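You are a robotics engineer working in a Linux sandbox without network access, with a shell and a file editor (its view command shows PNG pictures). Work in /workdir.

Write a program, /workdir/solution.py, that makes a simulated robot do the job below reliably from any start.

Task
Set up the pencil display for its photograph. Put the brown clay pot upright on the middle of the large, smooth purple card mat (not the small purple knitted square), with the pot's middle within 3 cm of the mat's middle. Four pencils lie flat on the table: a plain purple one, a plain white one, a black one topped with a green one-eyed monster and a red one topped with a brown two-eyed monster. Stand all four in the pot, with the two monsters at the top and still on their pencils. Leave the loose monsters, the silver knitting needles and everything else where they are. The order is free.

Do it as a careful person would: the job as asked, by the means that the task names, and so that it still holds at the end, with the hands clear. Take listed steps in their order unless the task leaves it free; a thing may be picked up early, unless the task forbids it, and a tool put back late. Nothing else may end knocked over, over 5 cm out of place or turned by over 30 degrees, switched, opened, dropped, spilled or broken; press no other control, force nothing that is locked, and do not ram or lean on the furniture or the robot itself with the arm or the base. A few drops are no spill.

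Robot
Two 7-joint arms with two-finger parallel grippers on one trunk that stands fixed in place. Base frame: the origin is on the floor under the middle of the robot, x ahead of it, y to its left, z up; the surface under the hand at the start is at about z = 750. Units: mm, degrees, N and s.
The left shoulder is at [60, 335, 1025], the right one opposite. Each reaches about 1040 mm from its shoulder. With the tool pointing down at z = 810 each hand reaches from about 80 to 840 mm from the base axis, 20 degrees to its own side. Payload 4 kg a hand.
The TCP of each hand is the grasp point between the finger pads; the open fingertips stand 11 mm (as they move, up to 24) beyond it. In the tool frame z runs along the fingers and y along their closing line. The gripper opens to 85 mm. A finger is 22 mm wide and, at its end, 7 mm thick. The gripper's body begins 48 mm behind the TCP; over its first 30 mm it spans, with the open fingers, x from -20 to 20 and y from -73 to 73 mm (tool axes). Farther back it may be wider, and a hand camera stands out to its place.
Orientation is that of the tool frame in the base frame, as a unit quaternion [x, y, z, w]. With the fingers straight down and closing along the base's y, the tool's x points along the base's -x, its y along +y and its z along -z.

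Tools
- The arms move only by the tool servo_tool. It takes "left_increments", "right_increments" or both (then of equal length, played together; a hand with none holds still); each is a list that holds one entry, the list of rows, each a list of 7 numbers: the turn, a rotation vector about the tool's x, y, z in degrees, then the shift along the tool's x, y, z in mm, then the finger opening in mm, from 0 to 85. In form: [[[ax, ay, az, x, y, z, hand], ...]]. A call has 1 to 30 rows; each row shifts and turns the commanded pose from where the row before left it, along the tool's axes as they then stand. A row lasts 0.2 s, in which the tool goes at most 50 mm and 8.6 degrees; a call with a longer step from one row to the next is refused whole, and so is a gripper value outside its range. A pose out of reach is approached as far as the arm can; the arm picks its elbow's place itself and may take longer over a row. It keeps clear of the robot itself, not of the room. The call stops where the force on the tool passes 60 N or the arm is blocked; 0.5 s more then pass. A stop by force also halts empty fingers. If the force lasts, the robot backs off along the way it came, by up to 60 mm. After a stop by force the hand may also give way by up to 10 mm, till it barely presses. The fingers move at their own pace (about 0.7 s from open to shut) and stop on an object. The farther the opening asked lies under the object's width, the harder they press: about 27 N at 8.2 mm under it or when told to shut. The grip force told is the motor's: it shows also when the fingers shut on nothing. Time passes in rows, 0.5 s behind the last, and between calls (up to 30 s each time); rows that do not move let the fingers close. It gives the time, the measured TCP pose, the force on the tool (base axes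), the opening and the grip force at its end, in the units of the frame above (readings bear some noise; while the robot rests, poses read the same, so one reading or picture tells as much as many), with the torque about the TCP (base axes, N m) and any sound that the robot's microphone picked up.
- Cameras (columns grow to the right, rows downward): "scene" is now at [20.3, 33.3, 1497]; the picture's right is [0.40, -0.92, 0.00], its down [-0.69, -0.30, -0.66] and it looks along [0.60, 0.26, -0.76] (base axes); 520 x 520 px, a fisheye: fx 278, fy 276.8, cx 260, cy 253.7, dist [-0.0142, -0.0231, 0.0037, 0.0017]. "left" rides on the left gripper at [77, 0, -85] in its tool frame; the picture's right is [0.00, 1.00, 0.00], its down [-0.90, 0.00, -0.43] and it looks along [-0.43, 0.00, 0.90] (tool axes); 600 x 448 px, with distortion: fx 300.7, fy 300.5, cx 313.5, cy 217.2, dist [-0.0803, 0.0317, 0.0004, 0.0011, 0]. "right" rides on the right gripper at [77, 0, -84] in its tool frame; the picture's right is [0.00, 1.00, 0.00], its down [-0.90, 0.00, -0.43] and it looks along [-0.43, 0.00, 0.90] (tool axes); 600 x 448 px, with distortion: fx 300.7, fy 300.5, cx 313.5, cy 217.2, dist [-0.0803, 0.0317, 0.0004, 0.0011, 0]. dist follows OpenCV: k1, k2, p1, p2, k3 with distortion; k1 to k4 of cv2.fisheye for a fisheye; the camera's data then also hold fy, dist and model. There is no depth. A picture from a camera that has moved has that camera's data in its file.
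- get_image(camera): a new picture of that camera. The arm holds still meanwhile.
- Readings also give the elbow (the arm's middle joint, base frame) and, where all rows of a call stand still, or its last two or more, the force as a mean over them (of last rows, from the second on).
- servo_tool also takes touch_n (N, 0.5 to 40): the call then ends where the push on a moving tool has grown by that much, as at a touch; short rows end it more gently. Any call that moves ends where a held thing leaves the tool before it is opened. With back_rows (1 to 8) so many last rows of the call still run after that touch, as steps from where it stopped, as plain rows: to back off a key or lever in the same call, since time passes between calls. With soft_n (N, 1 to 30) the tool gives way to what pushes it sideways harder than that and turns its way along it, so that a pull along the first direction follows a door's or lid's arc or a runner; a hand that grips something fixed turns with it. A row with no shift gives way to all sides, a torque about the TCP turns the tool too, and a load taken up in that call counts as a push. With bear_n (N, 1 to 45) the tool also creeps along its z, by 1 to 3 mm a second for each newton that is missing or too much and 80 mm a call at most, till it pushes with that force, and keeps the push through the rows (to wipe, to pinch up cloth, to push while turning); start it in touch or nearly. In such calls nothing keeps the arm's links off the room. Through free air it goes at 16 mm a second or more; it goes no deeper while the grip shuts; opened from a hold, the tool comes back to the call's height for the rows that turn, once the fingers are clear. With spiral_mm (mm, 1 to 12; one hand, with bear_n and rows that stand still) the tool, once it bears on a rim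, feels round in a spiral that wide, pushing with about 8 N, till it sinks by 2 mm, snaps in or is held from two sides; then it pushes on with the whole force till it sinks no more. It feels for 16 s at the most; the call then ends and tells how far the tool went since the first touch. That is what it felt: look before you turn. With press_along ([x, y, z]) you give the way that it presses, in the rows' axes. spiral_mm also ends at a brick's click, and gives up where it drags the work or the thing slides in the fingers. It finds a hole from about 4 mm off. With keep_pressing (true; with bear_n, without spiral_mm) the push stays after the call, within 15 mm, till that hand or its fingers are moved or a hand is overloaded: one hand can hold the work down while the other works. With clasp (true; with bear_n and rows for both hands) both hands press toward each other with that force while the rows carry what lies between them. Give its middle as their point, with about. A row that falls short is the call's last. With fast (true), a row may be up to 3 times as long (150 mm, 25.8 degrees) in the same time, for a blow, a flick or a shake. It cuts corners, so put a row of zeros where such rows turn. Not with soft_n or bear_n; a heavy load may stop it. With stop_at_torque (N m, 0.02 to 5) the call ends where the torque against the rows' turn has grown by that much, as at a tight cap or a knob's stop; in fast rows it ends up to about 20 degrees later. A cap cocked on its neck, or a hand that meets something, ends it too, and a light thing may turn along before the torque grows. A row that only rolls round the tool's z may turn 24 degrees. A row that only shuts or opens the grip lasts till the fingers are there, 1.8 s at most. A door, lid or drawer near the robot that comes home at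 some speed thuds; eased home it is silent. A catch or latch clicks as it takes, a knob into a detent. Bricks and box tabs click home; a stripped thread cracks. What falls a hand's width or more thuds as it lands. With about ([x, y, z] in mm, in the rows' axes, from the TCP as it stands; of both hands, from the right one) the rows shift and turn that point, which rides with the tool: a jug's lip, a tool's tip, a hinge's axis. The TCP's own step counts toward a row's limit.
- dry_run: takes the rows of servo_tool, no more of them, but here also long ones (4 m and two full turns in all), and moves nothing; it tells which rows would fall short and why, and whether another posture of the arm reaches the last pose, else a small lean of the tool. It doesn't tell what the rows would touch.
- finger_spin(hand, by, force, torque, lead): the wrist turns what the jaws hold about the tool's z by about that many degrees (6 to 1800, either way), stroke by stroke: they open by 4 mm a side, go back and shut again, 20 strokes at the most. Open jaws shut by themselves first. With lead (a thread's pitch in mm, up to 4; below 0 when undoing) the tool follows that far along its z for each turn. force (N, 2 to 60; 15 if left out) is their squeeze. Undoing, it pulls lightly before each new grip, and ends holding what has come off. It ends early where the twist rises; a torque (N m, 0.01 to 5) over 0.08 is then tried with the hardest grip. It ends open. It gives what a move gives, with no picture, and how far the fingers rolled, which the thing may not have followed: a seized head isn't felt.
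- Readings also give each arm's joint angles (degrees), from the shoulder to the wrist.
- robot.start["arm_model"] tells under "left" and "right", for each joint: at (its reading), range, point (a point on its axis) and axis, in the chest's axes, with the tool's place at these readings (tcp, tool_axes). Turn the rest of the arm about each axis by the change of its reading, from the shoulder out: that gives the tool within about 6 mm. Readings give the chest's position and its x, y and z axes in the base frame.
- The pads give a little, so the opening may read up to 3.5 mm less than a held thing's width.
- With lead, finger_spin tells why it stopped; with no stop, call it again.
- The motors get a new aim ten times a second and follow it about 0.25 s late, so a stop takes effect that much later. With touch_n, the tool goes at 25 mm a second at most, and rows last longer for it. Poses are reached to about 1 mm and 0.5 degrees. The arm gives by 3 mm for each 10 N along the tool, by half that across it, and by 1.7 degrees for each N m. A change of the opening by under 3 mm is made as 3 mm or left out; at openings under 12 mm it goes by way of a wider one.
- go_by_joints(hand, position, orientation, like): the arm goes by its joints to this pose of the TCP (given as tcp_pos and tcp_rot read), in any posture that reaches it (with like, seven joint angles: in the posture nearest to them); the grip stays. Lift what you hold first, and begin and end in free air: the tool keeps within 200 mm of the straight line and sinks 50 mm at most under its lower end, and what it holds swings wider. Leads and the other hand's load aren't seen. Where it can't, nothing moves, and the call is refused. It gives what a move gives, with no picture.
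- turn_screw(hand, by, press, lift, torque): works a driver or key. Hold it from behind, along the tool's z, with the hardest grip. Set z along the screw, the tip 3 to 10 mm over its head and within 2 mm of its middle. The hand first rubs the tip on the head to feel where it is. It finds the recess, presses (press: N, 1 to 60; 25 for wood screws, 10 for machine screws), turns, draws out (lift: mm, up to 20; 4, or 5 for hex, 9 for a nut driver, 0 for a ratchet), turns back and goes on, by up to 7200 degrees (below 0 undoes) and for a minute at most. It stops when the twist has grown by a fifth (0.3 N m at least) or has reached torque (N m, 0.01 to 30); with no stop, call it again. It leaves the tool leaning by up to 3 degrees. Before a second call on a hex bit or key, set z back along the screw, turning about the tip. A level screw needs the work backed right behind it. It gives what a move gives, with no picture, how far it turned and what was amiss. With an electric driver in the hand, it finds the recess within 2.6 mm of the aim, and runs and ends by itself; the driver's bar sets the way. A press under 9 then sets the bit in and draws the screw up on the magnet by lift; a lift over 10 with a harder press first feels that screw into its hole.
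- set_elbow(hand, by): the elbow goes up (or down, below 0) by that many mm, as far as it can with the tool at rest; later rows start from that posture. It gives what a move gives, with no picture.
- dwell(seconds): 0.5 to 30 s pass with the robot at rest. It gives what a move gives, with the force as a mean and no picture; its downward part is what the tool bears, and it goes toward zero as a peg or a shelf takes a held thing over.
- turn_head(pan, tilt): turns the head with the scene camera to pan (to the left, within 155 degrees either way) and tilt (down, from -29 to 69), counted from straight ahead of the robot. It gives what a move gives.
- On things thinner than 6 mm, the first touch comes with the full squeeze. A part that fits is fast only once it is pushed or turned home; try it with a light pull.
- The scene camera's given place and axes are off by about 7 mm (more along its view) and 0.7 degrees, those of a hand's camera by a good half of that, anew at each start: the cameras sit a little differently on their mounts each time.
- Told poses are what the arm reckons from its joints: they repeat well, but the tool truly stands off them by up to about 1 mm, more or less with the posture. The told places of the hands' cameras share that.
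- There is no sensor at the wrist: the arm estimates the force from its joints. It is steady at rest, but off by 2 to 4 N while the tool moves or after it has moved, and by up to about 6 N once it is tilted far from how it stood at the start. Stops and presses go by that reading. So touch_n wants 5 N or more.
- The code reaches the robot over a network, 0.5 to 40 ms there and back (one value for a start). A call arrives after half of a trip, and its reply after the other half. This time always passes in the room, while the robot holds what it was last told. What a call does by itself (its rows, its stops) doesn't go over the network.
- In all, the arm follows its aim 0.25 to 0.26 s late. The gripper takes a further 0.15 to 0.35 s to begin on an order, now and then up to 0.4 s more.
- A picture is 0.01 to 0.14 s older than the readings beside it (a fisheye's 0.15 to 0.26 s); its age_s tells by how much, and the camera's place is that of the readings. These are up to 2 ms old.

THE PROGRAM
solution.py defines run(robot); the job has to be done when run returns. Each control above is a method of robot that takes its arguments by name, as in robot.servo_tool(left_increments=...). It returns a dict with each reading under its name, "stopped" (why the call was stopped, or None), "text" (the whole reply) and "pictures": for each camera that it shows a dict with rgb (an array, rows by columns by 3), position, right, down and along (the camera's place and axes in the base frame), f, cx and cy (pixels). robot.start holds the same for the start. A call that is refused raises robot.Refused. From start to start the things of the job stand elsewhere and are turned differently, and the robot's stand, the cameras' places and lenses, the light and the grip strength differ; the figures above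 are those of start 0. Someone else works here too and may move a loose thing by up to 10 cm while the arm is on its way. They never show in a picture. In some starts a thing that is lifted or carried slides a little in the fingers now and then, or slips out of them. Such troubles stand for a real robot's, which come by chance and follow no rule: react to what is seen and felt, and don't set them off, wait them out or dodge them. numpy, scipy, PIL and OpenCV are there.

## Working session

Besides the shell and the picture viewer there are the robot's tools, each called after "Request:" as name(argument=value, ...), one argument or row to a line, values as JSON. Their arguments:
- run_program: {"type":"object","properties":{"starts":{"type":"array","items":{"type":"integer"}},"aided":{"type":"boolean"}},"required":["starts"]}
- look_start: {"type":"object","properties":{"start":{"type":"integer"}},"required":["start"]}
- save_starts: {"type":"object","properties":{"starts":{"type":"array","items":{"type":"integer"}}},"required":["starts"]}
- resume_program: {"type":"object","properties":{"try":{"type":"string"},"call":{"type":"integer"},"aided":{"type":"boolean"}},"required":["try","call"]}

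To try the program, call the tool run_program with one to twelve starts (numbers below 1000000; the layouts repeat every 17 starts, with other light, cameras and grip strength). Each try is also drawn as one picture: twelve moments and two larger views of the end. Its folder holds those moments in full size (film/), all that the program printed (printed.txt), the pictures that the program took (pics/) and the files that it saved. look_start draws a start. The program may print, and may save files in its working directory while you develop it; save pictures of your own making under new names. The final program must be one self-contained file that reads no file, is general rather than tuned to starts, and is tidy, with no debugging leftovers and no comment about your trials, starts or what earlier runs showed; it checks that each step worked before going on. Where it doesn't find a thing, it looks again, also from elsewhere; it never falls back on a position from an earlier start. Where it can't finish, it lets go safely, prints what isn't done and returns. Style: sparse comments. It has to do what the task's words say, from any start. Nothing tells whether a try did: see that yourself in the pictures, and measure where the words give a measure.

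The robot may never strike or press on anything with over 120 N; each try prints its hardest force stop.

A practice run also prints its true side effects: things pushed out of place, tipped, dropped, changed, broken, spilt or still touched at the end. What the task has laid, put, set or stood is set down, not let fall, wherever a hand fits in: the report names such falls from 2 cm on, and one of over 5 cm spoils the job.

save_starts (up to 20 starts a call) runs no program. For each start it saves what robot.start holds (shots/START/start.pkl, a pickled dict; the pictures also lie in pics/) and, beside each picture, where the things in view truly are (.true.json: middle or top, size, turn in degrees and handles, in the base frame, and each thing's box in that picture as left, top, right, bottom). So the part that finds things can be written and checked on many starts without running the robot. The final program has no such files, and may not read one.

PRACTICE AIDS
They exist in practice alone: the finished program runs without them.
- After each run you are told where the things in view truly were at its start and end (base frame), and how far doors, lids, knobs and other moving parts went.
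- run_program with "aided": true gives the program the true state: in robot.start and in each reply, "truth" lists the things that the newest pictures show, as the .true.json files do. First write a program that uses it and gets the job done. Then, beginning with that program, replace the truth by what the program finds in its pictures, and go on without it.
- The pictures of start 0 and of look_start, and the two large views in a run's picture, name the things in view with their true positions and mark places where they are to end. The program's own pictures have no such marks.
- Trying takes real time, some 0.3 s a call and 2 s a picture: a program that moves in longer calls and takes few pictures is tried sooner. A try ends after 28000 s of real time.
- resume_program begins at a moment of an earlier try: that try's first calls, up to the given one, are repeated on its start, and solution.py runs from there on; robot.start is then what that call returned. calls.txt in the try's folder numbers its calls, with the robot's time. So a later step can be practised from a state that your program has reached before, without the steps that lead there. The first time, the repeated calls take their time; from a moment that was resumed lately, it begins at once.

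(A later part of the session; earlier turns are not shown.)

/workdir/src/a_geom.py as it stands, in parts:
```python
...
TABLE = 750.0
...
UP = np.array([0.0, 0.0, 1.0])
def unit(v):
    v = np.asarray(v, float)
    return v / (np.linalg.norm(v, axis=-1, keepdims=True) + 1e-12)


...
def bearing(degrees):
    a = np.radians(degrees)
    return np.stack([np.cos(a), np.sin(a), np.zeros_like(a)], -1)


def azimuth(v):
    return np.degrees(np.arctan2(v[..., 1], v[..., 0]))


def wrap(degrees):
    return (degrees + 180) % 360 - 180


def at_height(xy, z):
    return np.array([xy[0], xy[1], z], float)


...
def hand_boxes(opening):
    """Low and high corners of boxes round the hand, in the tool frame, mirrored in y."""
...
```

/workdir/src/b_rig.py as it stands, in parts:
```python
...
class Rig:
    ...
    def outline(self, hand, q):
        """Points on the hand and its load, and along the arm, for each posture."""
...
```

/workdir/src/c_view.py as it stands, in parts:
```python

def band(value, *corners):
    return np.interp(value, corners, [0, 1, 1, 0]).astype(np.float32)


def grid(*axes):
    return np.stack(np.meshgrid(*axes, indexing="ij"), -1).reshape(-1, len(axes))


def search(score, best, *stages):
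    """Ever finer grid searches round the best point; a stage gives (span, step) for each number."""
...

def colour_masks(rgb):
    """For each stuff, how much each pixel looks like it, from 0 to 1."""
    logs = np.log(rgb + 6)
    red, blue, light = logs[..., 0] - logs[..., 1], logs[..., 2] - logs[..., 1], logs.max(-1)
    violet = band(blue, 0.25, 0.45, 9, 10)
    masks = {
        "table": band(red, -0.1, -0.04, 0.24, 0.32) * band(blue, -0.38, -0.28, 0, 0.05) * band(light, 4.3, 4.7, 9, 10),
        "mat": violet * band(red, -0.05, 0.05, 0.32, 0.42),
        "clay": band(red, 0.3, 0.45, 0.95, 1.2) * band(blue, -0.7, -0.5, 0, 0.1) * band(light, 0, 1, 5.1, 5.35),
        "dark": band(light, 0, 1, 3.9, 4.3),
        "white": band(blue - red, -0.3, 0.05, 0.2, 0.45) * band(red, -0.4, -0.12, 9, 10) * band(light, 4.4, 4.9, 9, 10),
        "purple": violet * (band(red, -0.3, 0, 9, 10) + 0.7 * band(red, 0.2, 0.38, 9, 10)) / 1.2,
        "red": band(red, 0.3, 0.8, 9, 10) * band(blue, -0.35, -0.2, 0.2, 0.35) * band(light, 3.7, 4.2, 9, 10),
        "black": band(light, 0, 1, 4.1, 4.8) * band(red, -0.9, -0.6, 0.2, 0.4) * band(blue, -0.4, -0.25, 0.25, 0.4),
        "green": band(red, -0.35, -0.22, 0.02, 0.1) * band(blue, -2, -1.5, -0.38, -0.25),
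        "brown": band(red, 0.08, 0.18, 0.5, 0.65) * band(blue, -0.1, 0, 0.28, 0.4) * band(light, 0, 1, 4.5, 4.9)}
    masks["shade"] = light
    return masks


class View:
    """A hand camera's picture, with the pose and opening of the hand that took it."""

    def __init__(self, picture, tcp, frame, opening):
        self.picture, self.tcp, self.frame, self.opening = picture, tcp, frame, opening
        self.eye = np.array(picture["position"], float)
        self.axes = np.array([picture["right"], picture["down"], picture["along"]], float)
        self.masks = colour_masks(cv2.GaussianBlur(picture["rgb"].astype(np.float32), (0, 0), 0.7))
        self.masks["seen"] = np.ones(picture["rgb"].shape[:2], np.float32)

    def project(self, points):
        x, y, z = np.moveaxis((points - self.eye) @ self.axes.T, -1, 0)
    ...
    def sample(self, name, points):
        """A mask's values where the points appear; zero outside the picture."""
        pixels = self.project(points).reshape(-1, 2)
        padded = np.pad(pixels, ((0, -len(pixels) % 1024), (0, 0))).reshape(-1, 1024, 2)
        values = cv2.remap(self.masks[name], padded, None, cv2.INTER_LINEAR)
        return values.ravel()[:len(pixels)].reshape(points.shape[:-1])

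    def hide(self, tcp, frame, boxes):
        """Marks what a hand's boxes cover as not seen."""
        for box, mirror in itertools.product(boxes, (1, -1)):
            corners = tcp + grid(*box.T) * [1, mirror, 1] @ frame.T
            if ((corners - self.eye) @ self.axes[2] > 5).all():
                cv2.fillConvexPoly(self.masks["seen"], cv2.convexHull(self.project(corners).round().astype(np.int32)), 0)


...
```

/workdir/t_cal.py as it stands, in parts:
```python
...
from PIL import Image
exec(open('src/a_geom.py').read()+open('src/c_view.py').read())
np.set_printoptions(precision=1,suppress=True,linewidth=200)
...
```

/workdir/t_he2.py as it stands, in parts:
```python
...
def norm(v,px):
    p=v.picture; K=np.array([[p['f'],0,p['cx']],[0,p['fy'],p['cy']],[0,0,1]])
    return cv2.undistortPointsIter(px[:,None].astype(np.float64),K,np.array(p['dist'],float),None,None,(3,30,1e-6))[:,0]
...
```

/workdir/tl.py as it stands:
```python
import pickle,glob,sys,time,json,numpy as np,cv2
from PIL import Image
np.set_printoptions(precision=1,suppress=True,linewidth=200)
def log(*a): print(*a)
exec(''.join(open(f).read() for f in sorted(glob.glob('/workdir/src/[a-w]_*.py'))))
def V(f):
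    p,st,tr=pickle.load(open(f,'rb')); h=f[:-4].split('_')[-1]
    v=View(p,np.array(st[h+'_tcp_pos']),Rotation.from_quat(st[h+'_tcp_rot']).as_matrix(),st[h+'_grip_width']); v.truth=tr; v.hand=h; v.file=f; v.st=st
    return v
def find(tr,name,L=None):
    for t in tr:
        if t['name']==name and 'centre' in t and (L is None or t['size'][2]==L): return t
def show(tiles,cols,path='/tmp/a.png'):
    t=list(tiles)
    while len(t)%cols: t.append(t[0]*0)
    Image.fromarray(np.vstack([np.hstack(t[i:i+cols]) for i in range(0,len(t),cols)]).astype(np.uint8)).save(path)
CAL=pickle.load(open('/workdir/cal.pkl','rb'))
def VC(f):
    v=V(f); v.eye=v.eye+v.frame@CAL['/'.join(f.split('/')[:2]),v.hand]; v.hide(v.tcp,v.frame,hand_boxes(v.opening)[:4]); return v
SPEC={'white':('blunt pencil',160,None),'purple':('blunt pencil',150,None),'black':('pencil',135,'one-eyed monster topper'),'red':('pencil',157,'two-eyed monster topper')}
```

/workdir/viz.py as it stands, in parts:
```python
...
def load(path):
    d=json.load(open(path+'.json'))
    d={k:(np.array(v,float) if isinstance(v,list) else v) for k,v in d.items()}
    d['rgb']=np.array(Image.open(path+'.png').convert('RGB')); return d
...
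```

```bash
cd /workdir && python - <<'E'
s=open('src/c_view.py').read()
a=s.index('def colour_masks'); b=s.index('class View')
s=s[:a]+'''def colour_masks(rgb, tint):
    """For each stuff, how much each pixel looks like it; red and blue are log ratios to green."""
    logs = np.log(rgb + 6)
    red, blue = logs[..., 0] - logs[..., 1] - tint[0], logs[..., 2] - logs[..., 1] - tint[1]
    light, least = logs.max(-1), rgb.min(-1)
    violet = ramp(blue, 0.25, 0.45)
    wood = band(red, -0.05, 0.02, 0.22, 0.3) * band(blue, -0.36, -0.27, -0.07, -0.03) * ramp(light, 4.2, 4.6)
    glare = ramp(light, 5.5, 5.54) * ramp(least, 170, 190)
    mat = violet * band(red, 0, 0.1, 0.28, 0.35)
    neutral = band(blue - red, -0.32, 0.02, 0.1, 0.3) * ramp(red, -0.4, -0.12) * ramp(light, 4.3, 4.8)
    return {
        "light": light, "mat": mat, "bare": np.maximum(np.maximum(wood, glare), mat),
        "clay": band(red, 0.3, 0.45, 0.95, 1.2) * band(blue, -0.7, -0.5, 0, 0.1) * ramp(light, 5.35, 5.1),
        "white": 1.6 * cv2.morphologyEx(neutral, cv2.MORPH_OPEN, np.ones((3, 3))),
        "pale": 2.5 * (np.log(least + 6) - 0.25 * np.log(262 - least)),
        "purple": violet * (ramp(red, -0.3, 0) + ramp(red, 0.22, 0.36)),
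        "red": 1.3 * ramp(red, 0.25, 0.8) * band(blue, -0.35, -0.2, 0.2, 0.35) * ramp(light, 3.7, 4.2),
        "black": 1.3 * ramp(light, 4.9, 4.1) * band(red, -0.9, -0.6, 0.2, 0.4) * band(blue, -0.4, -0.25, 0.25, 0.4),
        "green": band(red, -0.35, -0.22, 0.02, 0.1) * ramp(blue, -0.25, -0.38),
        "brown": band(red, 0.08, 0.18, 0.5, 0.65) * band(blue, -0.1, 0, 0.28, 0.4) * ramp(light, 4.9, 4.5)}


def colour_cast(views):
    """How far the table's hue in these views is from that of pale wood."""
    rgb = np.vstack([cv2.blur(view.picture["rgb"], (5, 5)).reshape(-1, 3) for view in views]).astype(float)
    logs = np.log(rgb[(rgb.max(1) < 235) & (rgb.min(1) > 100)] + 6)
    cast = logs[:, [0, 2]] - logs[:, [1]] - [0.12, -0.15]
    cast = cast[(np.abs(cast) < 0.13).all(1)]
    return np.median(cast, 0).astype(np.float32) if len(cast) > 2000 else np.zeros(2, np.float32)


'''+s[b:]
s=s.replace('''def band(value, *corners):
    return np.interp(value, corners, [0, 1, 1, 0]).astype(np.float32)
''','''def ramp(value, zero, one):
    return np.clip((value - zero) / (one - zero), 0, 1)


def band(value, *corners):
    return ramp(value, *corners[:2]) * ramp(value, corners[3], corners[2])
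''')
s=s.replace('''    def __init__(self, picture, tcp, frame, opening):
        self.picture, self.tcp, self.frame, self.opening = picture, tcp, frame, opening
        self.eye = np.array(picture["position"], float)
''','''    def __init__(self, picture, tcp, frame, opening, offset=(0, 0, 0), tint=(0, 0)):
        self.picture, self.tcp, self.frame = picture, tcp, frame
        self.eye = np.array(picture["position"], float) + frame @ offset
''').replace("(0, 0), 0.7))","(0, 0), 0.7), tint)").replace('''np.ones(picture["rgb"].shape[:2], np.float32)
''','''np.ones(picture["rgb"].shape[:2], np.float32)
        self.hide(tcp, frame, hand_boxes(opening)[:4])
''').replace('"shade"','"light"')
open('src/c_view.py','w').write(s)
open('src/d_find.py','w').write('''

POT_HEIGHT, POT_WIDTH, POT_FLOOR, POT_MOUTH = 65.0, 65.0, 5.0, 23.0
POT_RINGS = ((1, 28.5), (25, 32.0), (64, 31.5))
MAT_SIZE = (160.0, 290.0)
CONE, MONSTER = 11.0, 24.0


@dataclass(frozen=True)
class Pencil:
    """Lengths count from the point; a lying pencil rises toward its monster."""
    colour: str
    shaft: float
    grip: float
    hand: str
    azimuth: float
    monster: str = ""
    rise: float = 0.0


PENCILS = (Pencil("white", 160, 100, "right", 25), Pencil("purple", 150, 95, "left", -25),
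           Pencil("red", 133, 108, "right", 80, "brown", 6), Pencil("black", 106, 84, "left", -80, "green", 8))


def ring(radius, height, count=24):
    return radius * bearing(np.arange(count) * 360 / count) + height * UP


def table_grid(middle, span, step):
    steps = np.arange(-span, span + 1, step)
    return at_height(middle, TABLE) + grid(steps, steps, [0])


def find_mat(view):
    """The mat's middle, if the view shows a purple rectangle of its size."""
    points = table_grid(view.eye + [200, 0, 0], 500, 3)
    side = round(len(points) ** 0.5)
    purple = ndimage.binary_opening((view.sample("mat", points) > 0.5).reshape(side, side), iterations=2)
    labels, count = ndimage.label(ndimage.binary_closing(purple, iterations=4))
    for label in range(1, count + 1):
        patch = points[labels.ravel() == label, :2].astype(np.float32)
        middle, size, _ = cv2.minAreaRect(patch)
        if (np.abs(np.sort(size) - MAT_SIZE) < 22).all() and len(patch) * 9 > 0.5 * np.prod(MAT_SIZE):
            return at_height(middle, TABLE)
    return None


def pot_outline(view, foot):
    """Points on the outline of a pot standing there, from its foot, and their outward directions."""
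    body = np.vstack([ring(radius, height, 48) for height, radius in POT_RINGS])
    hull = body[cv2.convexHull(view.project(foot + body), returnPoints=False)[:, 0]]
    hull = np.vstack([hull, hull[:1]])
    run = np.r_[0, np.cumsum(np.linalg.norm(np.diff(view.project(foot + hull), axis=0), axis=1))]
    points = np.stack([np.interp(np.linspace(0, run[-1], 40, endpoint=False), run, v) for v in hull.T], 1)
    rays, spokes = unit(foot + points - view.eye), points - points.mean(0)
    return points, unit(spokes - rays * (spokes * rays).sum(1, keepdims=True))


def find_pot(views, middle, span):
    """The foot of the upright pot, from its clay-coloured outline."""
    def fit(feet, near, reach):
        total = weight = 0
        for view in views:
            points, outward = pot_outline(view, near)
            inside, outside = (feet[:, None] + points + side * outward for side in (-reach, reach))
            seen = view.sample("seen", outside)
            total = total + (seen * (view.sample("clay", inside) - view.sample("clay", outside))).sum(1)
            weight = weight + np.maximum(seen.sum(1), 24)
        return total / weight

    spots = table_grid(middle, span, 8)
    fill = np.mean([view.sample("clay", spots[:, None] + ring(20, 50, 8)).mean(1) for view in views], 0)
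    best, score = None, 0.55
    for _ in range(3):
        foot = spots[np.argmax(fill)]
        fill[np.linalg.norm(spots - foot, axis=1) < 60] = -1
        for reach, stage in ((4.0, (30, 3)), (2.5, (4, 0.5))):
            foot, fitted = search(lambda feet: fit(feet, foot, reach), foot, [stage, stage, (0, 1)])
        if fitted > score:
            best, score = foot, fitted
    find_pot.score = score #DBG
    return best


def ridge(view, masks, points, axes):
    """How clearly a pencil-wide stripe of these masks runs through the points, from -1 to 1."""
    across = unit(np.cross(axes, points - view.eye))
    stripes = []
    for mask in masks:
        far, left, right, beyond = (view.sample(mask, points + side * across) for side in (-5.5, -1.8, 1.8, 5.5))
        stripes.append((left + right) / 2 - np.maximum(far, beyond))
    return np.clip(np.min(stripes, 0), -1, 1)


def monster_share(view, pencil, tips, axes):
    """How much monster shows round the pencils' tops."""
    spots = np.vstack([np.zeros(3), 13 * view.axes[:2], -13 * view.axes[:2]])
    return view.sample(pencil.monster, (tips + (pencil.shaft + MONSTER) * axes)[:, None] + spots).mean(1)


def pencil_fit(view, pencil, masks, tips, axes, begin=CONE):
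    """For each guess: a score to climb, the stripe's mean clearness and how much of the shaft is seen."""
    along = np.linspace(begin + 1, pencil.shaft - 1, 22)
    beyond = [0, -12] * (begin == CONE) + [pencil.shaft + 4, pencil.shaft + 14] * (not pencil.monster)
    points = tips[:, None] + np.r_[along, beyond][:, None] * axes[:, None]
    seen = view.sample("seen", points)
    stripe = ridge(view, masks, points, axes[:, None]) * seen
    stripe, extra, seen = stripe[:, :22].sum(1), np.maximum(stripe[:, 22:], 0).sum(1), seen[:, :22].sum(1)
    score = (stripe - 0.25 * seen - extra) / 22
    if pencil.monster:
        score = score + 0.3 * monster_share(view, pencil, tips, axes)
    return score, stripe / np.maximum(seen, 1), seen / 22 * (pencil.shaft - begin)


def point_darkness(view, tip, axis):
    """How clearly a thin dark point shows at this end of a pencil."""
    across = unit(np.cross(axis, tip - view.eye))
    light = view.sample("light", tip + np.arange(0, 7.0)[:, None, None] * axis + np.arange(-5, 5.1, 0.5)[:, None] * across)
    return (np.minimum(light[:, :-12], light[:, 12:]) - light[:, 6:-6]).mean(0).max()


def fit_lying(view, pencil, point, heading, at, slide):
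    """The best pencil lying near this point, which is about `at` from its tip: (score, tip, axis), or None."""
    masks = (pencil.colour, "pale") if pencil.colour == "white" else (pencil.colour,)
    rise = np.radians(pencil.rise)

    def lines(trials):
        axes = bearing(heading + trials[:, 2]) * np.cos(rise) + np.sin(rise) * UP
        tips = point + trials[:, [1]] * bearing(heading + 90) - (at + trials[:, [0]]) * axes
        tips[:, 2] = TABLE + 3.8 - 18 * rise
        return tips, axes

    best, score = search(lambda trials: pencil_fit(view, pencil, masks, *lines(trials))[0], np.zeros(3),
                         [(slide, 6), (8, 2), (6, 2)], [(6, 1), (2, 0.5), (2, 0.5)])
    tips, axes = lines(best[None])
    _, clear, seen = pencil_fit(view, pencil, masks, tips, axes)
    fit_lying.last.append((round(float(score),2), round(float(clear[0]),2), round(float(seen[0])))) #DBG
    return (score, tips[0], axes[0]) if clear[0] > 0.42 and seen[0] > 45 else None


fit_lying.last = [] #DBG


def find_lying(view, pencil, middle, span):
    """The best pencil lying anywhere round this middle: (score, tip, axis), or None."""
    masks = (pencil.colour, "pale") if pencil.colour == "white" else (pencil.colour,)
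    spots = table_grid(middle, span, 3) + (3.8 + pencil.rise * 0.7) * UP
    spots = spots[view.sample("seen", spots) * view.sample(pencil.colour, spots) > 0.3]
    if not len(spots):
        return None
    spots = spots[np.argsort(-ridge(view, masks, spots[:, None], bearing(np.arange(0, 180, 45))).max(1))[:500]]
    headings = np.arange(0, 180, 4)
    axes = bearing(headings)[:, None]
    points = spots[:, None, None] + np.linspace(-35, 35, 8)[:, None] * axes
    strength = (ridge(view, masks, points, axes) * view.sample("seen", points)).mean(-1)
    found = []
    for _ in range(3):
        spot, way = np.unravel_index(np.argmax(strength), strength.shape)
        if strength[spot, way] < 0.25:
            break
        strength[np.linalg.norm(spots - spots[spot], axis=1) < 70] = -1
        for flip in (0, 180):
            fit = fit_lying(view, pencil, spots[spot], headings[way] + flip, pencil.shaft / 2, 66)
            if fit:
                found.append((fit[0] + (0 if pencil.monster else point_darkness(view, *fit[1:]) / 2), *fit[1:]))
    return max(found, key=lambda fit: fit[0], default=None)
''')
s=open('tl.py').read()
s=s[:s.index('CAL=pickle')]+'''CAL=pickle.load(open('/workdir/cal.pkl','rb')); TINT={}
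def VC(f):
    p,st,tr=pickle.load(open(f,'rb')); h=f[:-4].split('_')[-1]; run='/'.join(f.split('/')[:2]); s=int(run.split('start')[1])
    if (s,h) not in TINT: TINT[s,h]=colour_cast([View(pickle.load(open(f'shots/{s}/start.pkl','rb'))['pictures'][h],np.zeros(3),np.eye(3),85)])
    v=View(p,np.array(st[h+'_tcp_pos']),Rotation.from_quat(st[h+'_tcp_rot']).as_matrix(),st[h+'_grip_width'],CAL[run,h],TINT[s,h]); v.truth=tr; v.hand=h; v.file=f; v.st=st
    return v
SPEC={'white':('blunt pencil',160,None),'purple':('blunt pencil',150,None),'black':('pencil',135,'one-eyed monster topper'),'red':('pencil',157,'two-eyed monster topper')}
'''
open('tl.py','w').write(s)
E
cat > t_pot.py <<'E'
from tl import *
from collections import defaultdict
R=defaultdict(list); M=defaultdict(list); t0=time.time(); n=0
for f in sorted(glob.glob('runs/00[67]_start*/*t.pkl')):
    tag=f.split('/')[-1].split('_')[1]
    if any(x in tag for x in('own','held','potup','potover')): continue
    v=VC(f); p=find(v.truth,'clay pot'); n+=1
    k=tag if 'pot' in tag else 'watch' if any(x in tag for x in('over','in','after')) else 'other'
    g=find_pot([v],v.eye+[150,0,0],400)
    if g is None:
        if p and k!='other': print('miss',f)
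    elif not p: print('false',f,g,find_pot.score)
    else:
        e=g[:2]-p['centre'][:2]; R[k].append([*e,np.hypot(*e),find_pot.score*100])
        if np.hypot(*e)>8: print('off',f,e,find_pot.score)
    m=find_mat(v); t=find(v.truth,'display mat')
    if m is not None: M[k].append(m[:2]-t['centre'][:2])
    elif k in('watch','potdone'): print('no mat',f)
print((time.time()-t0)/n)
for k,a in R.items(): a=np.array(a); print(k,len(a),a.mean(0),a.std(0),a.min(0),a.max(0))
for k,a in M.items(): a=np.array(a); print('mat',k,len(a),a.mean(0),a.std(0),a.min(0),a.max(0))
E
python t_pot.py 2>&1 | tail -50
```

```text
miss runs/007_start7/24_purpleover_right.pkl
miss runs/007_start7/26_purplein_right.pkl
miss runs/007_start7/27_purpleafter_right.pkl
miss runs/007_start7/28_purpleafter_left.pkl
miss runs/007_start7/39_blackover_right.pkl
miss runs/007_start7/41_blackin_right.pkl
miss runs/007_start7/42_blackafter_right.pkl
miss runs/007_start7/43_blackafter_left.pkl
miss runs/007_start8/16_whitein_left.pkl
miss runs/007_start8/17_whiteafter_left.pkl
miss runs/007_start8/18_whiteafter_right.pkl
miss runs/007_start8/24_purpleover_right.pkl
miss runs/007_start8/26_purplein_right.pkl
miss runs/007_start8/27_purpleafter_right.pkl
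miss runs/007_start8/28_purpleafter_left.pkl
miss runs/007_start8/34_redover_left.pkl
miss runs/007_start8/36_redin_left.pkl
miss runs/007_start8/37_redafter_left.pkl
miss runs/007_start8/38_redafter_right.pkl
miss runs/007_start8/44_blackover_right.pkl
miss runs/007_start8/46_blackin_right.pkl
miss runs/007_start8/47_blackafter_right.pkl
miss runs/007_start8/48_blackafter_left.pkl
miss runs/007_start9/14_whiteover_left.pkl
miss runs/007_start9/16_whitein_left.pkl
miss runs/007_start9/17_whiteafter_left.pkl
miss runs/007_start9/18_whiteafter_right.pkl
miss runs/007_start9/24_purpleover_right.pkl
miss runs/007_start9/26_purplein_right.pkl
miss runs/007_start9/27_purpleafter_right.pkl
miss runs/007_start9/28_purpleafter_left.pkl
miss runs/007_start9/34_redover_left.pkl
miss runs/007_start9/36_redin_left.pkl
miss runs/007_start9/37_redafter_left.pkl
miss runs/007_start9/38_redafter_right.pkl
miss runs/007_start9/44_blackover_right.pkl
miss runs/007_start9/46_blackin_right.pkl
miss runs/007_start9/47_blackafter_right.pkl
miss runs/007_start9/48_blackafter_left.pkl
0.052064737559415174
potpre 16 [ -1.3  -0.2   1.5 100. ] [0.4 0.6 0.4 0. ] [ -2.3  -1.4   0.6 100. ] [ -0.6   1.    2.4 100. ]
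potat 6 [ 1.   0.4  1.8 81.4] [1.1 1.1 0.6 7.1] [-0.5 -1.6  0.7 75. ] [ 2.5  2.   2.5 93.2]
potdone 16 [ 0.7  0.5  1.7 88.2] [1.2 1.2 0.8 8.6] [-2.7 -2.6  0.4 72.2] [ 2.   2.1  3.4 97.6]
watch 18 [ 3.6  0.5  4.6 59.5] [3.3 2.5 3.1 2.5] [ 0.3 -4.8  0.5 55.3] [10.7  3.4 11.7 63. ]
other 1 [ 0.6 -0.5  0.8 70.8] [0. 0. 0. 0.] [ 0.6 -0.5  0.8 70.8] [ 0.6 -0.5  0.8 70.8]
potapp 32 [-0.6 -0.2  1.9 93.3] [ 1.6  1.1  0.7 10.2] [-3.  -2.6  0.3 73.3] [  2.7   2.1   3.1 100. ]
mat potpre 18 [0.1 0.6] [1.5 1.5] [-3.1 -2.5] [2.7 2.8]
mat potdone 16 [-0.4 -0.1] [1.1 1.4] [-3.  -2.7] [1.5 2.7]
mat watch 231 [-0.1 -0.9] [2.9 3. ] [-5.7 -7.2] [6.2 7.4]
mat potapp 9 [-0.5  0.3] [2.5 1.8] [-7.5 -2.5] [1.2 3.1]
```

```bash
cd /workdir && python - <<'E'
s=open('src/d_find.py').read()
s=s.replace('''    hull = body[cv2.convexHull(view.project(foot + body), returnPoints=False)[:, 0]]
    hull = np.vstack([hull, hull[:1]])
    run = np.r_[0, np.cumsum(np.linalg.norm(np.diff(view.project(foot + hull), axis=0), axis=1))]
    points = np.stack([np.interp(np.linspace(0, run[-1], 40, endpoint=False), run, v) for v in hull.T], 1)
    rays, spokes = unit(foot + points - view.eye), points - points.mean(0)
''','''    points = body[cv2.convexHull(view.project(foot + body), returnPoints=False)[:, 0]]
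    rays, spokes = unit(foot + points - view.eye), points - points.mean(0)
''')
s=s.replace('''(view.sample("clay", inside) - view.sample("clay", outside))).sum(1)''','''(view.sample("pot", inside) - view.sample("pot", outside))).sum(1)''')
s=s.replace('''        if fitted > score:
            best''','''        if fitted > score and np.mean([view.sample("clay", foot + ring(20, 50)) for view in views]) > 0.4:
            best''').replace("None, 0.55","None, 0.45")
open('src/d_find.py','w').write(s)
s=open('src/c_view.py').read()
s=s.replace('''    return {
        "light": light, "mat": mat, "bare": np.maximum(np.maximum(wood, glare), mat),
        "clay": band(red, 0.3, 0.45, 0.95, 1.2) * band(blue, -0.7, -0.5, 0, 0.1) * ramp(light, 5.35, 5.1),
''','''    bare = np.maximum(np.maximum(wood, glare), mat)
    clay = band(red, 0.3, 0.45, 0.95, 1.2) * band(blue, -0.7, -0.5, 0, 0.1) * ramp(light, 5.35, 5.1)
    backing = np.maximum(np.maximum(bare, violet), ramp(red, -0.1, -0.5))
    return {
        "light": light, "mat": mat, "bare": bare, "clay": clay, "pot": 0.4 * clay - 0.6 * backing,
''')
open('src/c_view.py','w').write(s)
E
python t_pot.py 2>&1 | tail -30
```

```text
off runs/006_start1/32_redafter_left.pkl [ 6.8 -6.5] 0.6181854
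off runs/006_start1/41_blackafter_left.pkl [ 8.  -8.2] 0.602899
off runs/006_start2/14_whiteafter_right.pkl [9.7 7.9] 0.61030924
off runs/006_start2/18_purpleover_right.pkl [10.1  8.8] 0.6187673
off runs/006_start2/20_purplein_right.pkl [9.6 8.7] 0.55296165
off runs/006_start2/21_purpleafter_right.pkl [8.6 6.8] 0.5500088
off runs/006_start2/30_redafter_right.pkl [8.7 7.3] 0.51249814
off runs/006_start2/34_blackover_right.pkl [8.7 7.8] 0.5088049
off runs/006_start2/36_blackin_right.pkl [6.7 6.8] 0.48187405
off runs/006_start2/37_blackafter_right.pkl [7.2 6.3] 0.52820677
no mat runs/006_start3/13_whiteafter_left.pkl
no mat runs/006_start3/22_redover_left.pkl
no mat runs/006_start3/24_redin_left.pkl
no mat runs/006_start3/25_redafter_left.pkl
no mat runs/006_start3/34_blackafter_left.pkl
miss runs/007_start11/05_potpre_left.pkl
miss runs/007_start3/04_potapp_right.pkl
off runs/007_start6/14_whiteover_left.pkl [ 6.2 -5.2] 0.7144395
off runs/007_start6/34_redover_left.pkl [ 6.1 -5.2] 0.6072299
0.053780318356820664
potpre 17 [-1.1 -0.1  1.2 97.1] [ 0.5  0.6  0.6 11.5] [-2.1 -1.5  0.1 50.9] [  0.1   1.3   2.3 100. ]
potat 6 [ 1.5  0.4  1.7 95.4] [0.6 0.7 0.6 2.3] [ 0.5 -0.6  0.8 93. ] [  2.    1.2   2.4 100. ]
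potdone 16 [ 0.8  0.6  1.7 93.5] [1.2 1.1 0.7 4.4] [-2.2 -2.6  0.4 85. ] [ 2.5  2.1  3.2 98.4]
watch 235 [ 1.9 -0.8  4.6 68.5] [3.3 3.7 2.7 8.6] [-3.9 -8.3  0.2 45.8] [10.1  8.8 13.3 89.9]
other 1 [ 0.1  0.5  0.5 92.1] [0. 0. 0. 0.] [ 0.1  0.5  0.5 92.1] [ 0.1  0.5  0.5 92.1]
potapp 33 [-0.4  0.   1.7 98.2] [1.5 0.9 0.6 6.8] [-2.5 -1.7  0.3 61.3] [  2.4   2.1   2.8 100. ]
mat potpre 18 [0.1 0.6] [1.5 1.5] [-3.1 -2.5] [2.7 2.8]
mat potdone 16 [-0.4 -0.1] [1.1 1.4] [-3.  -2.7] [1.5 2.7]
mat watch 231 [-0.1 -0.9] [2.9 3. ] [-5.7 -7.2] [6.2 7.4]
mat potapp 9 [-0.5  0.3] [2.5 1.8] [-7.5 -2.5] [1.2 3.1]
```

```bash
cd /workdir && cat > t_lie.py <<'E'
from tl import *
from collections import defaultdict
R=defaultdict(list); t0=time.time(); n=0
def truth_line(v,p):
    nme,L,m=SPEC[p.colour]; t=find(v.truth,nme,L)
    if not t or t['centre'][2]>770: return None
    c=np.array(t['centre'])
    u={'white':[0,1,0],'purple':[0,1,0],'red':[-np.cos(.105),-.03,.105],'black':[-.24,-.96,.14]}[p.colour]
    if p.colour in('white','purple') and abs(t['yaw']+90)>1: return c,None,L
    return c,unit(u),L
for f in sorted(glob.glob('runs/007_start*/*t.pkl')):
    tag=f.split('/')[-1].split('_')[1]
    if not any(x in tag for x in('pre','app')): continue
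    v=VC(f)
    for p in PENCILS:
        fit_lying.last.clear(); n+=1
        g=find_lying(v,p,v.eye,400); t=truth_line(v,p); own=tag.startswith(p.colour)
        if g is None:
            if own: print('miss',f,fit_lying.last)
            continue
        if t is None: print('false',f,p.colour,g,fit_lying.last); continue
        c,u,L=t; mid=g[1]+g[2]*L/2; d=mid-c
        if u is None: u=g[2]
        e=[d@u,d@unit(np.cross(UP,u)),wrap(azimuth(g[2])-azimuth(u)),g[0]*100]
        if abs(e[2])>8 or abs(e[1])>5 or abs(e[0])>8:
            if own or abs(e[1])>8: print('off',f,p.colour,np.array(e),fit_lying.last)
            else: R[p.colour,'other-bad'].append(e)
        else: R[p.colour,tag[-3:] if own else 'other'].append(e)
print((time.time()-t0)/n)
for k,a in sorted(R.items()): a=np.array(a); print(k,len(a),a.mean(0),a.std(0),a.min(0),a.max(0))
E
python t_lie.py 2>&1 | tail -50
```

```text
off runs/007_start5/31_redapp_right.pkl black [ 195.1 -198.2 -168.5   75. ] [(0.75, 1.0, 95), (0.73, 0.98, 95), (0.75, 1.0, 95), (0.73, 0.98, 95), (0.59, 0.86, 91), (0.66, 0.91, 95)]
off runs/007_start5/32_redapp_right.pkl black [ 150.1 -202.    15.    41.5] [(0.3, 0.57, 91), (0.41, 0.66, 95), (0.4, 0.65, 95), (0.41, 0.66, 95)]
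off runs/007_start5/40_blackpre_left.pkl black [-10.2  -0.1   8.   85.6] [(0.47, 0.72, 95), (0.86, 0.81, 95)]
off runs/007_start5/41_blackapp_left.pkl black [-13.3  -1.    7.5  78.7] [(0.37, 0.62, 95), (0.79, 0.74, 95), (0.26, 0.56, 78), (0.36, 0.77, 66)]
off runs/007_start5/42_blackapp_left.pkl black [-17.5  -1.9   7.5  65.5] [(0.29, 0.63, 73), (0.66, 0.61, 95)]
off runs/007_start6/05_potapp_right.pkl white [   1.4 -385.1  -84.    17.4] [(0.17, 0.8, 47), (0.15, 0.61, 61)]
off runs/007_start6/11_whiteapp_right.pkl black [ 211.2 -126.3  168.    20.8] [(0.21, 0.55, 65), (0.05, 0.3, 95), (0.16, 0.86, 26), (0.15, 0.82, 25)]
off runs/007_start6/12_whiteapp_right.pkl white [-45.8   1.    0.   39. ] [(0.39, 0.75, 115), (0.36, 0.74, 108)]
false runs/007_start6/20_purplepre_left.pkl white (np.float32(0.1790159), array([716.6, 118.5, 753.8]), array([ 0., -1.,  0.])) [(0.13, 0.45, 102), (0.13, 0.42, 115), (0.0, 0.0, 0), (0.03, 0.36, 42)]
false runs/007_start6/21_purpleapp_left.pkl white (np.float32(0.19677082), array([720.9, -72.5, 753.8]), array([-0.,  1.,  0.])) [(0.19, 0.6, 81), (0.19, 0.6, 81)]
false runs/007_start6/30_redpre_right.pkl white (np.float32(0.14084587), array([ 159.6, -171.3,  753.8]), array([ 0., -1.,  0.])) [(0.14, 0.72, 47), (0.14, 0.65, 54)]
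off runs/007_start6/31_redapp_right.pkl black [  43.7 -237.4   15.5   72.4] [(0.62, 0.96, 82), (0.72, 0.97, 95), (0.49, 0.74, 95), (0.4, 0.67, 95), (0.38, 0.63, 95), (0.33, 0.58, 95)]
off runs/007_start6/32_redapp_right.pkl black [  65.3 -222.9 -166.5   33. ] [(0.33, 0.59, 95), (0.27, 0.65, 65)]
off runs/007_start6/42_blackapp_left.pkl black [-12.   -2.5   7.   75.6] [(0.3, 0.57, 91), (0.76, 0.71, 95)]
off runs/007_start7/05_potapp_right.pkl white [ 200.  -276.4    1.5   15.1] [(0.13, 0.53, 74), (0.13, 0.51, 81)]
false runs/007_start7/21_purpleapp_left.pkl white (np.float32(0.2422118), array([170.9, 536.7, 753.8]), array([0.3, 1. , 0. ])) [(0.24, 0.51, 149), (0.24, 0.53, 142)]
false runs/007_start7/30_redpre_right.pkl white (np.float32(0.6665564), array([ 165.1, -231.2,  753.8]), array([-0.,  1.,  0.])) [(0.61, 0.96, 149), (0.62, 0.94, 149), (0.47, 0.84, 149), (0.49, 0.84, 149), (0.69, 0.98, 149), (0.7, 1.0, 149)]
off runs/007_start7/30_redpre_right.pkl red [-8.4  1.1 -3.2 88. ] [(0.88, 0.83, 122), (0.51, 0.76, 122)]
off runs/007_start7/30_redpre_right.pkl black [ -62.8 -266.5 -165.     9.2] [(0.1, 0.66, 24), (0.16, 0.74, 30), (0.09, 0.42, 52), (0.12, 0.39, 82)]
off runs/007_start7/31_redapp_right.pkl black [  74.4 -226.  -166.5   37.2] [(0.33, 0.62, 95), (0.37, 0.67, 95), (0.37, 0.64, 95), (0.35, 0.65, 95), (0.18, 0.9, 26), (0.2, 0.9, 30)]
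off runs/007_start7/32_redapp_right.pkl red [-12.4   0.4  -3.7  83.7] [(0.84, 0.79, 122), (0.47, 0.82, 100)]
off runs/007_start8/05_potapp_right.pkl black [-64.8 102.3  15.5  16.7] [(0.14, 0.45, 69), (0.17, 0.42, 91)]
miss runs/007_start8/10_whitepre_right.pkl [(-0.04, 0.2, 115), (-0.04, 0.21, 122)]
off runs/007_start8/12_whiteapp_right.pkl white [ -39.1    0.1 -180.    47.4] [(0.42, 0.87, 102), (0.43, 0.88, 102), (0.3, 0.63, 149), (0.3, 0.63, 149), (0.03, 1.0, 7), (0.05, 0.37, 68)]
false runs/007_start8/21_purpleapp_left.pkl white (np.float32(0.13661453), array([714.1, -71.1, 753.8]), array([0., 1., 0.])) [(0.13, 0.54, 68), (0.13, 0.54, 68)]
off runs/007_start8/30_redpre_right.pkl black [ 264.7 -182.7 -167.    74.9] [(0.75, 1.0, 95), (0.67, 0.98, 95), (0.68, 0.95, 95), (0.68, 0.95, 95), (0.6, 0.94, 95), (0.66, 0.93, 95)]
off runs/007_start8/31_redapp_right.pkl black [  72.2 -223.  -166.    31.7] [(0.19, 0.93, 26), (0.21, 0.93, 29), (0.32, 0.57, 95), (0.24, 0.49, 95)]
false runs/007_start8/40_blackpre_left.pkl white (np.float32(0.14834043), array([ 80.1, 436.7, 753.8]), array([ 0.2, -1. ,  0. ])) [(0.15, 0.61, 61), (0.15, 0.61, 61)]
off runs/007_start8/42_blackapp_left.pkl black [-19.9  -2.2   7.5  61.8] [(0.26, 0.56, 78), (0.62, 0.57, 95)]
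false runs/007_start9/21_purpleapp_left.pkl white (np.float32(0.15383616), array([ 717.8, -125.4,  753.8]), array([0., 1., 0.])) [(0.15, 0.55, 74), (0.1, 0.5, 70)]
off runs/007_start9/30_redpre_right.pkl black [ 275.2 -180.5 -166.5   74.4] [(0.74, 0.99, 95), (0.66, 0.92, 95), (0.74, 0.99, 95), (0.66, 0.92, 95), (0.15, 0.45, 78), (0.21, 0.47, 91)]
off runs/007_start9/31_redapp_right.pkl black [ 199.4 -198.1 -167.5   75. ] [(0.59, 0.92, 95), (0.63, 0.89, 95), (0.75, 1.0, 95), (0.74, 1.0, 95), (0.75, 1.0, 95), (0.74, 1.0, 95)]
off runs/007_start9/32_redapp_right.pkl black [  79.4 -223.8   16.5   64.5] [(0.57, 0.89, 91), (0.64, 0.89, 95), (0.48, 0.73, 95), (0.42, 0.68, 95), (0.15, 0.98, 20), (0.14, 1.0, 17)]
off runs/007_start9/40_blackpre_left.pkl black [ 6.7  1.2  8.5 86.4] [(0.47, 0.72, 95), (0.86, 0.81, 95)]
off runs/007_start9/42_blackapp_left.pkl black [-8.2 -1.6  7.5 70.6] [(0.28, 0.56, 86), (0.71, 0.66, 95)]
0.07875853489680462
('black', 'app') 12 [ 2.7  0.2  7.1 75.9] [1.9 1.  0.4 8. ] [-0.2 -1.   6.5 62.3] [ 5.8  1.9  7.5 84.3]
('black', 'other') 1 [-2.9 -0.5  4.5 72.8] [0. 0. 0. 0.] [-2.9 -0.5  4.5 72.8] [-2.9 -0.5  4.5 72.8]
('black', 'other-bad') 10 [-18.4  -1.1   1.3  49.4] [  5.2   1.5 159.7  12.5] [ -28.    -3.7 -179.5   28.9] [-11.4   1.7 179.5  70.4]
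('black', 'pre') 5 [ 2.9  0.1  6.9 84.7] [1.6 1.2 0.4 4.3] [ 1.6 -1.2  6.5 76.1] [ 6.1  1.5  7.5 86.8]
('purple', 'app') 20 [-0.7  0.4 -0.4 84.8] [0.7 0.6 0.4 1.7] [-2.  -0.8 -1.  81.3] [ 1.   1.6  0.5 87.3]
('purple', 'other') 15 [ 2.2 -0.   0.7 72. ] [ 1.7  1.   0.5 10.7] [-2.2 -1.7  0.  55.7] [ 5.2  2.   2.  87.5]
('purple', 'other-bad') 10 [  9.4  -0.6 -36.   55.5] [  8.    0.8 156.5  14.5] [  -1.6   -1.6 -180.    27.3] [ 27.8   1.  179.5  74.1]
('purple', 'pre') 10 [-0.2  0.8 -0.2 81.7] [0.7 0.8 0.2 3.4] [-1.3 -0.7 -0.5 75.5] [ 1.   1.8  0.  85.8]
('red', 'app') 18 [-0.5  0.1 -3.6 87.1] [3.2 0.8 0.3 2.3] [-4.6 -1.1 -4.2 83. ] [ 5.5  2.  -3.2 89.8]
('red', 'other') 6 [-4.5  0.5 -3.2 82.8] [ 2.5  1.7  0.7 11.2] [-7.3 -2.4 -3.7 58.5] [-0.8  2.9 -1.7 91.3]
('red', 'other-bad') 27 [-7.3  1.  71.1 55.1] [  8.6   2.2 128.1  22. ] [ -19.2   -6.  -171.2   22.3] [ 26.4   3.3 178.3  96.3]
('red', 'pre') 9 [-2.1  0.4 -3.6 88.7] [4.4 0.9 0.6 0.8] [-7.  -0.9 -4.7 87.1] [ 6.5  1.4 -2.7 89.5]
('white', 'app') 15 [-0.8  0.7  0.2 65. ] [ 1.9  0.5  0.2 10.9] [-3.1 -0.2  0.  40.4] [ 5.9  1.8  0.5 81.4]
('white', 'pre') 9 [-0.1  0.9  0.1 61.1] [ 2.   0.9  0.3 14.4] [-2.6 -0.9 -0.5 33.4] [ 5.3  1.8  0.5 81.1]
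```

```bash
cd /workdir && cat > t1.py <<'E'
from tl import *
T=[]
for pat,p,L in [('runs/007_start[358]/*black[pa][rp]*',PENCILS[3],135),('runs/007_start[357]/*red[pa][rp]*',PENCILS[2],157)]:
  for f in sorted(glob.glob(pat)):
    v=VC(f); t=find(v.truth,'pencil',L); c=np.array(t['centre']); r=np.radians(p.rise)
    az=azimuth(np.array([-.24,-.96]))+7.2 if L==135 else 181.7-3.6
    u=bearing(az)*np.cos(r)+np.sin(r)*UP; e=unit(np.cross(UP,u)); tip=c-u*L/2
    g=grid(np.arange(-30,30,.5),np.arange(-20,200,.5)); G=tip+g[:,[0]]*e+g[:,[1]]*u
    im=cv2.remap(v.picture['rgb'],v.project(G).reshape(120,440,2),None,cv2.INTER_CUBIC); im=(255*(im/255.)**.7).astype(np.uint8)
    for s in range(0,200,10): cv2.line(im,(40+2*s,0),(40+2*s,8 if s%50 else 20),(0,0,255))
    T.append(cv2.resize(im,None,fx=1.4,fy=1.4))
show(T,3)
v=VC('runs/007_start8/10_whitepre_right.pkl'); c=np.array(find(v.truth,'blunt pencil',160)['centre']); G=c+grid(np.arange(-9,9.1,1),np.arange(-60,60,2.),[0])
for m in('white','pale'): print(m,(v.sample(m,G).reshape(19,-1).mean(1)*100).round())
print(TINT)
E
python t1.py
```

```text
white [119. 111. 101.  96. 101. 116. 127. 129. 130. 130. 130. 126. 110.  83.  54.  35.  27.  25.  27.]
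pale [1226. 1204. 1181. 1169. 1180. 1215. 1249. 1256. 1251. 1247. 1242. 1187. 1073.  976.  929.  923.  938.  971. 1017.]
{(3, 'left'): array([ 0., -0.], dtype=float32), (5, 'left'): array([-0.1,  0. ], dtype=float32), (8, 'left'): array([ 0., -0.], dtype=float32), (3, 'right'): array([-0.,  0.], dtype=float32), (5, 'right'): array([-0.,  0.], dtype=float32), (7, 'right'): array([0., 0.], dtype=float32), (8, 'right'): array([-0.,  0.], dtype=float32)}
```

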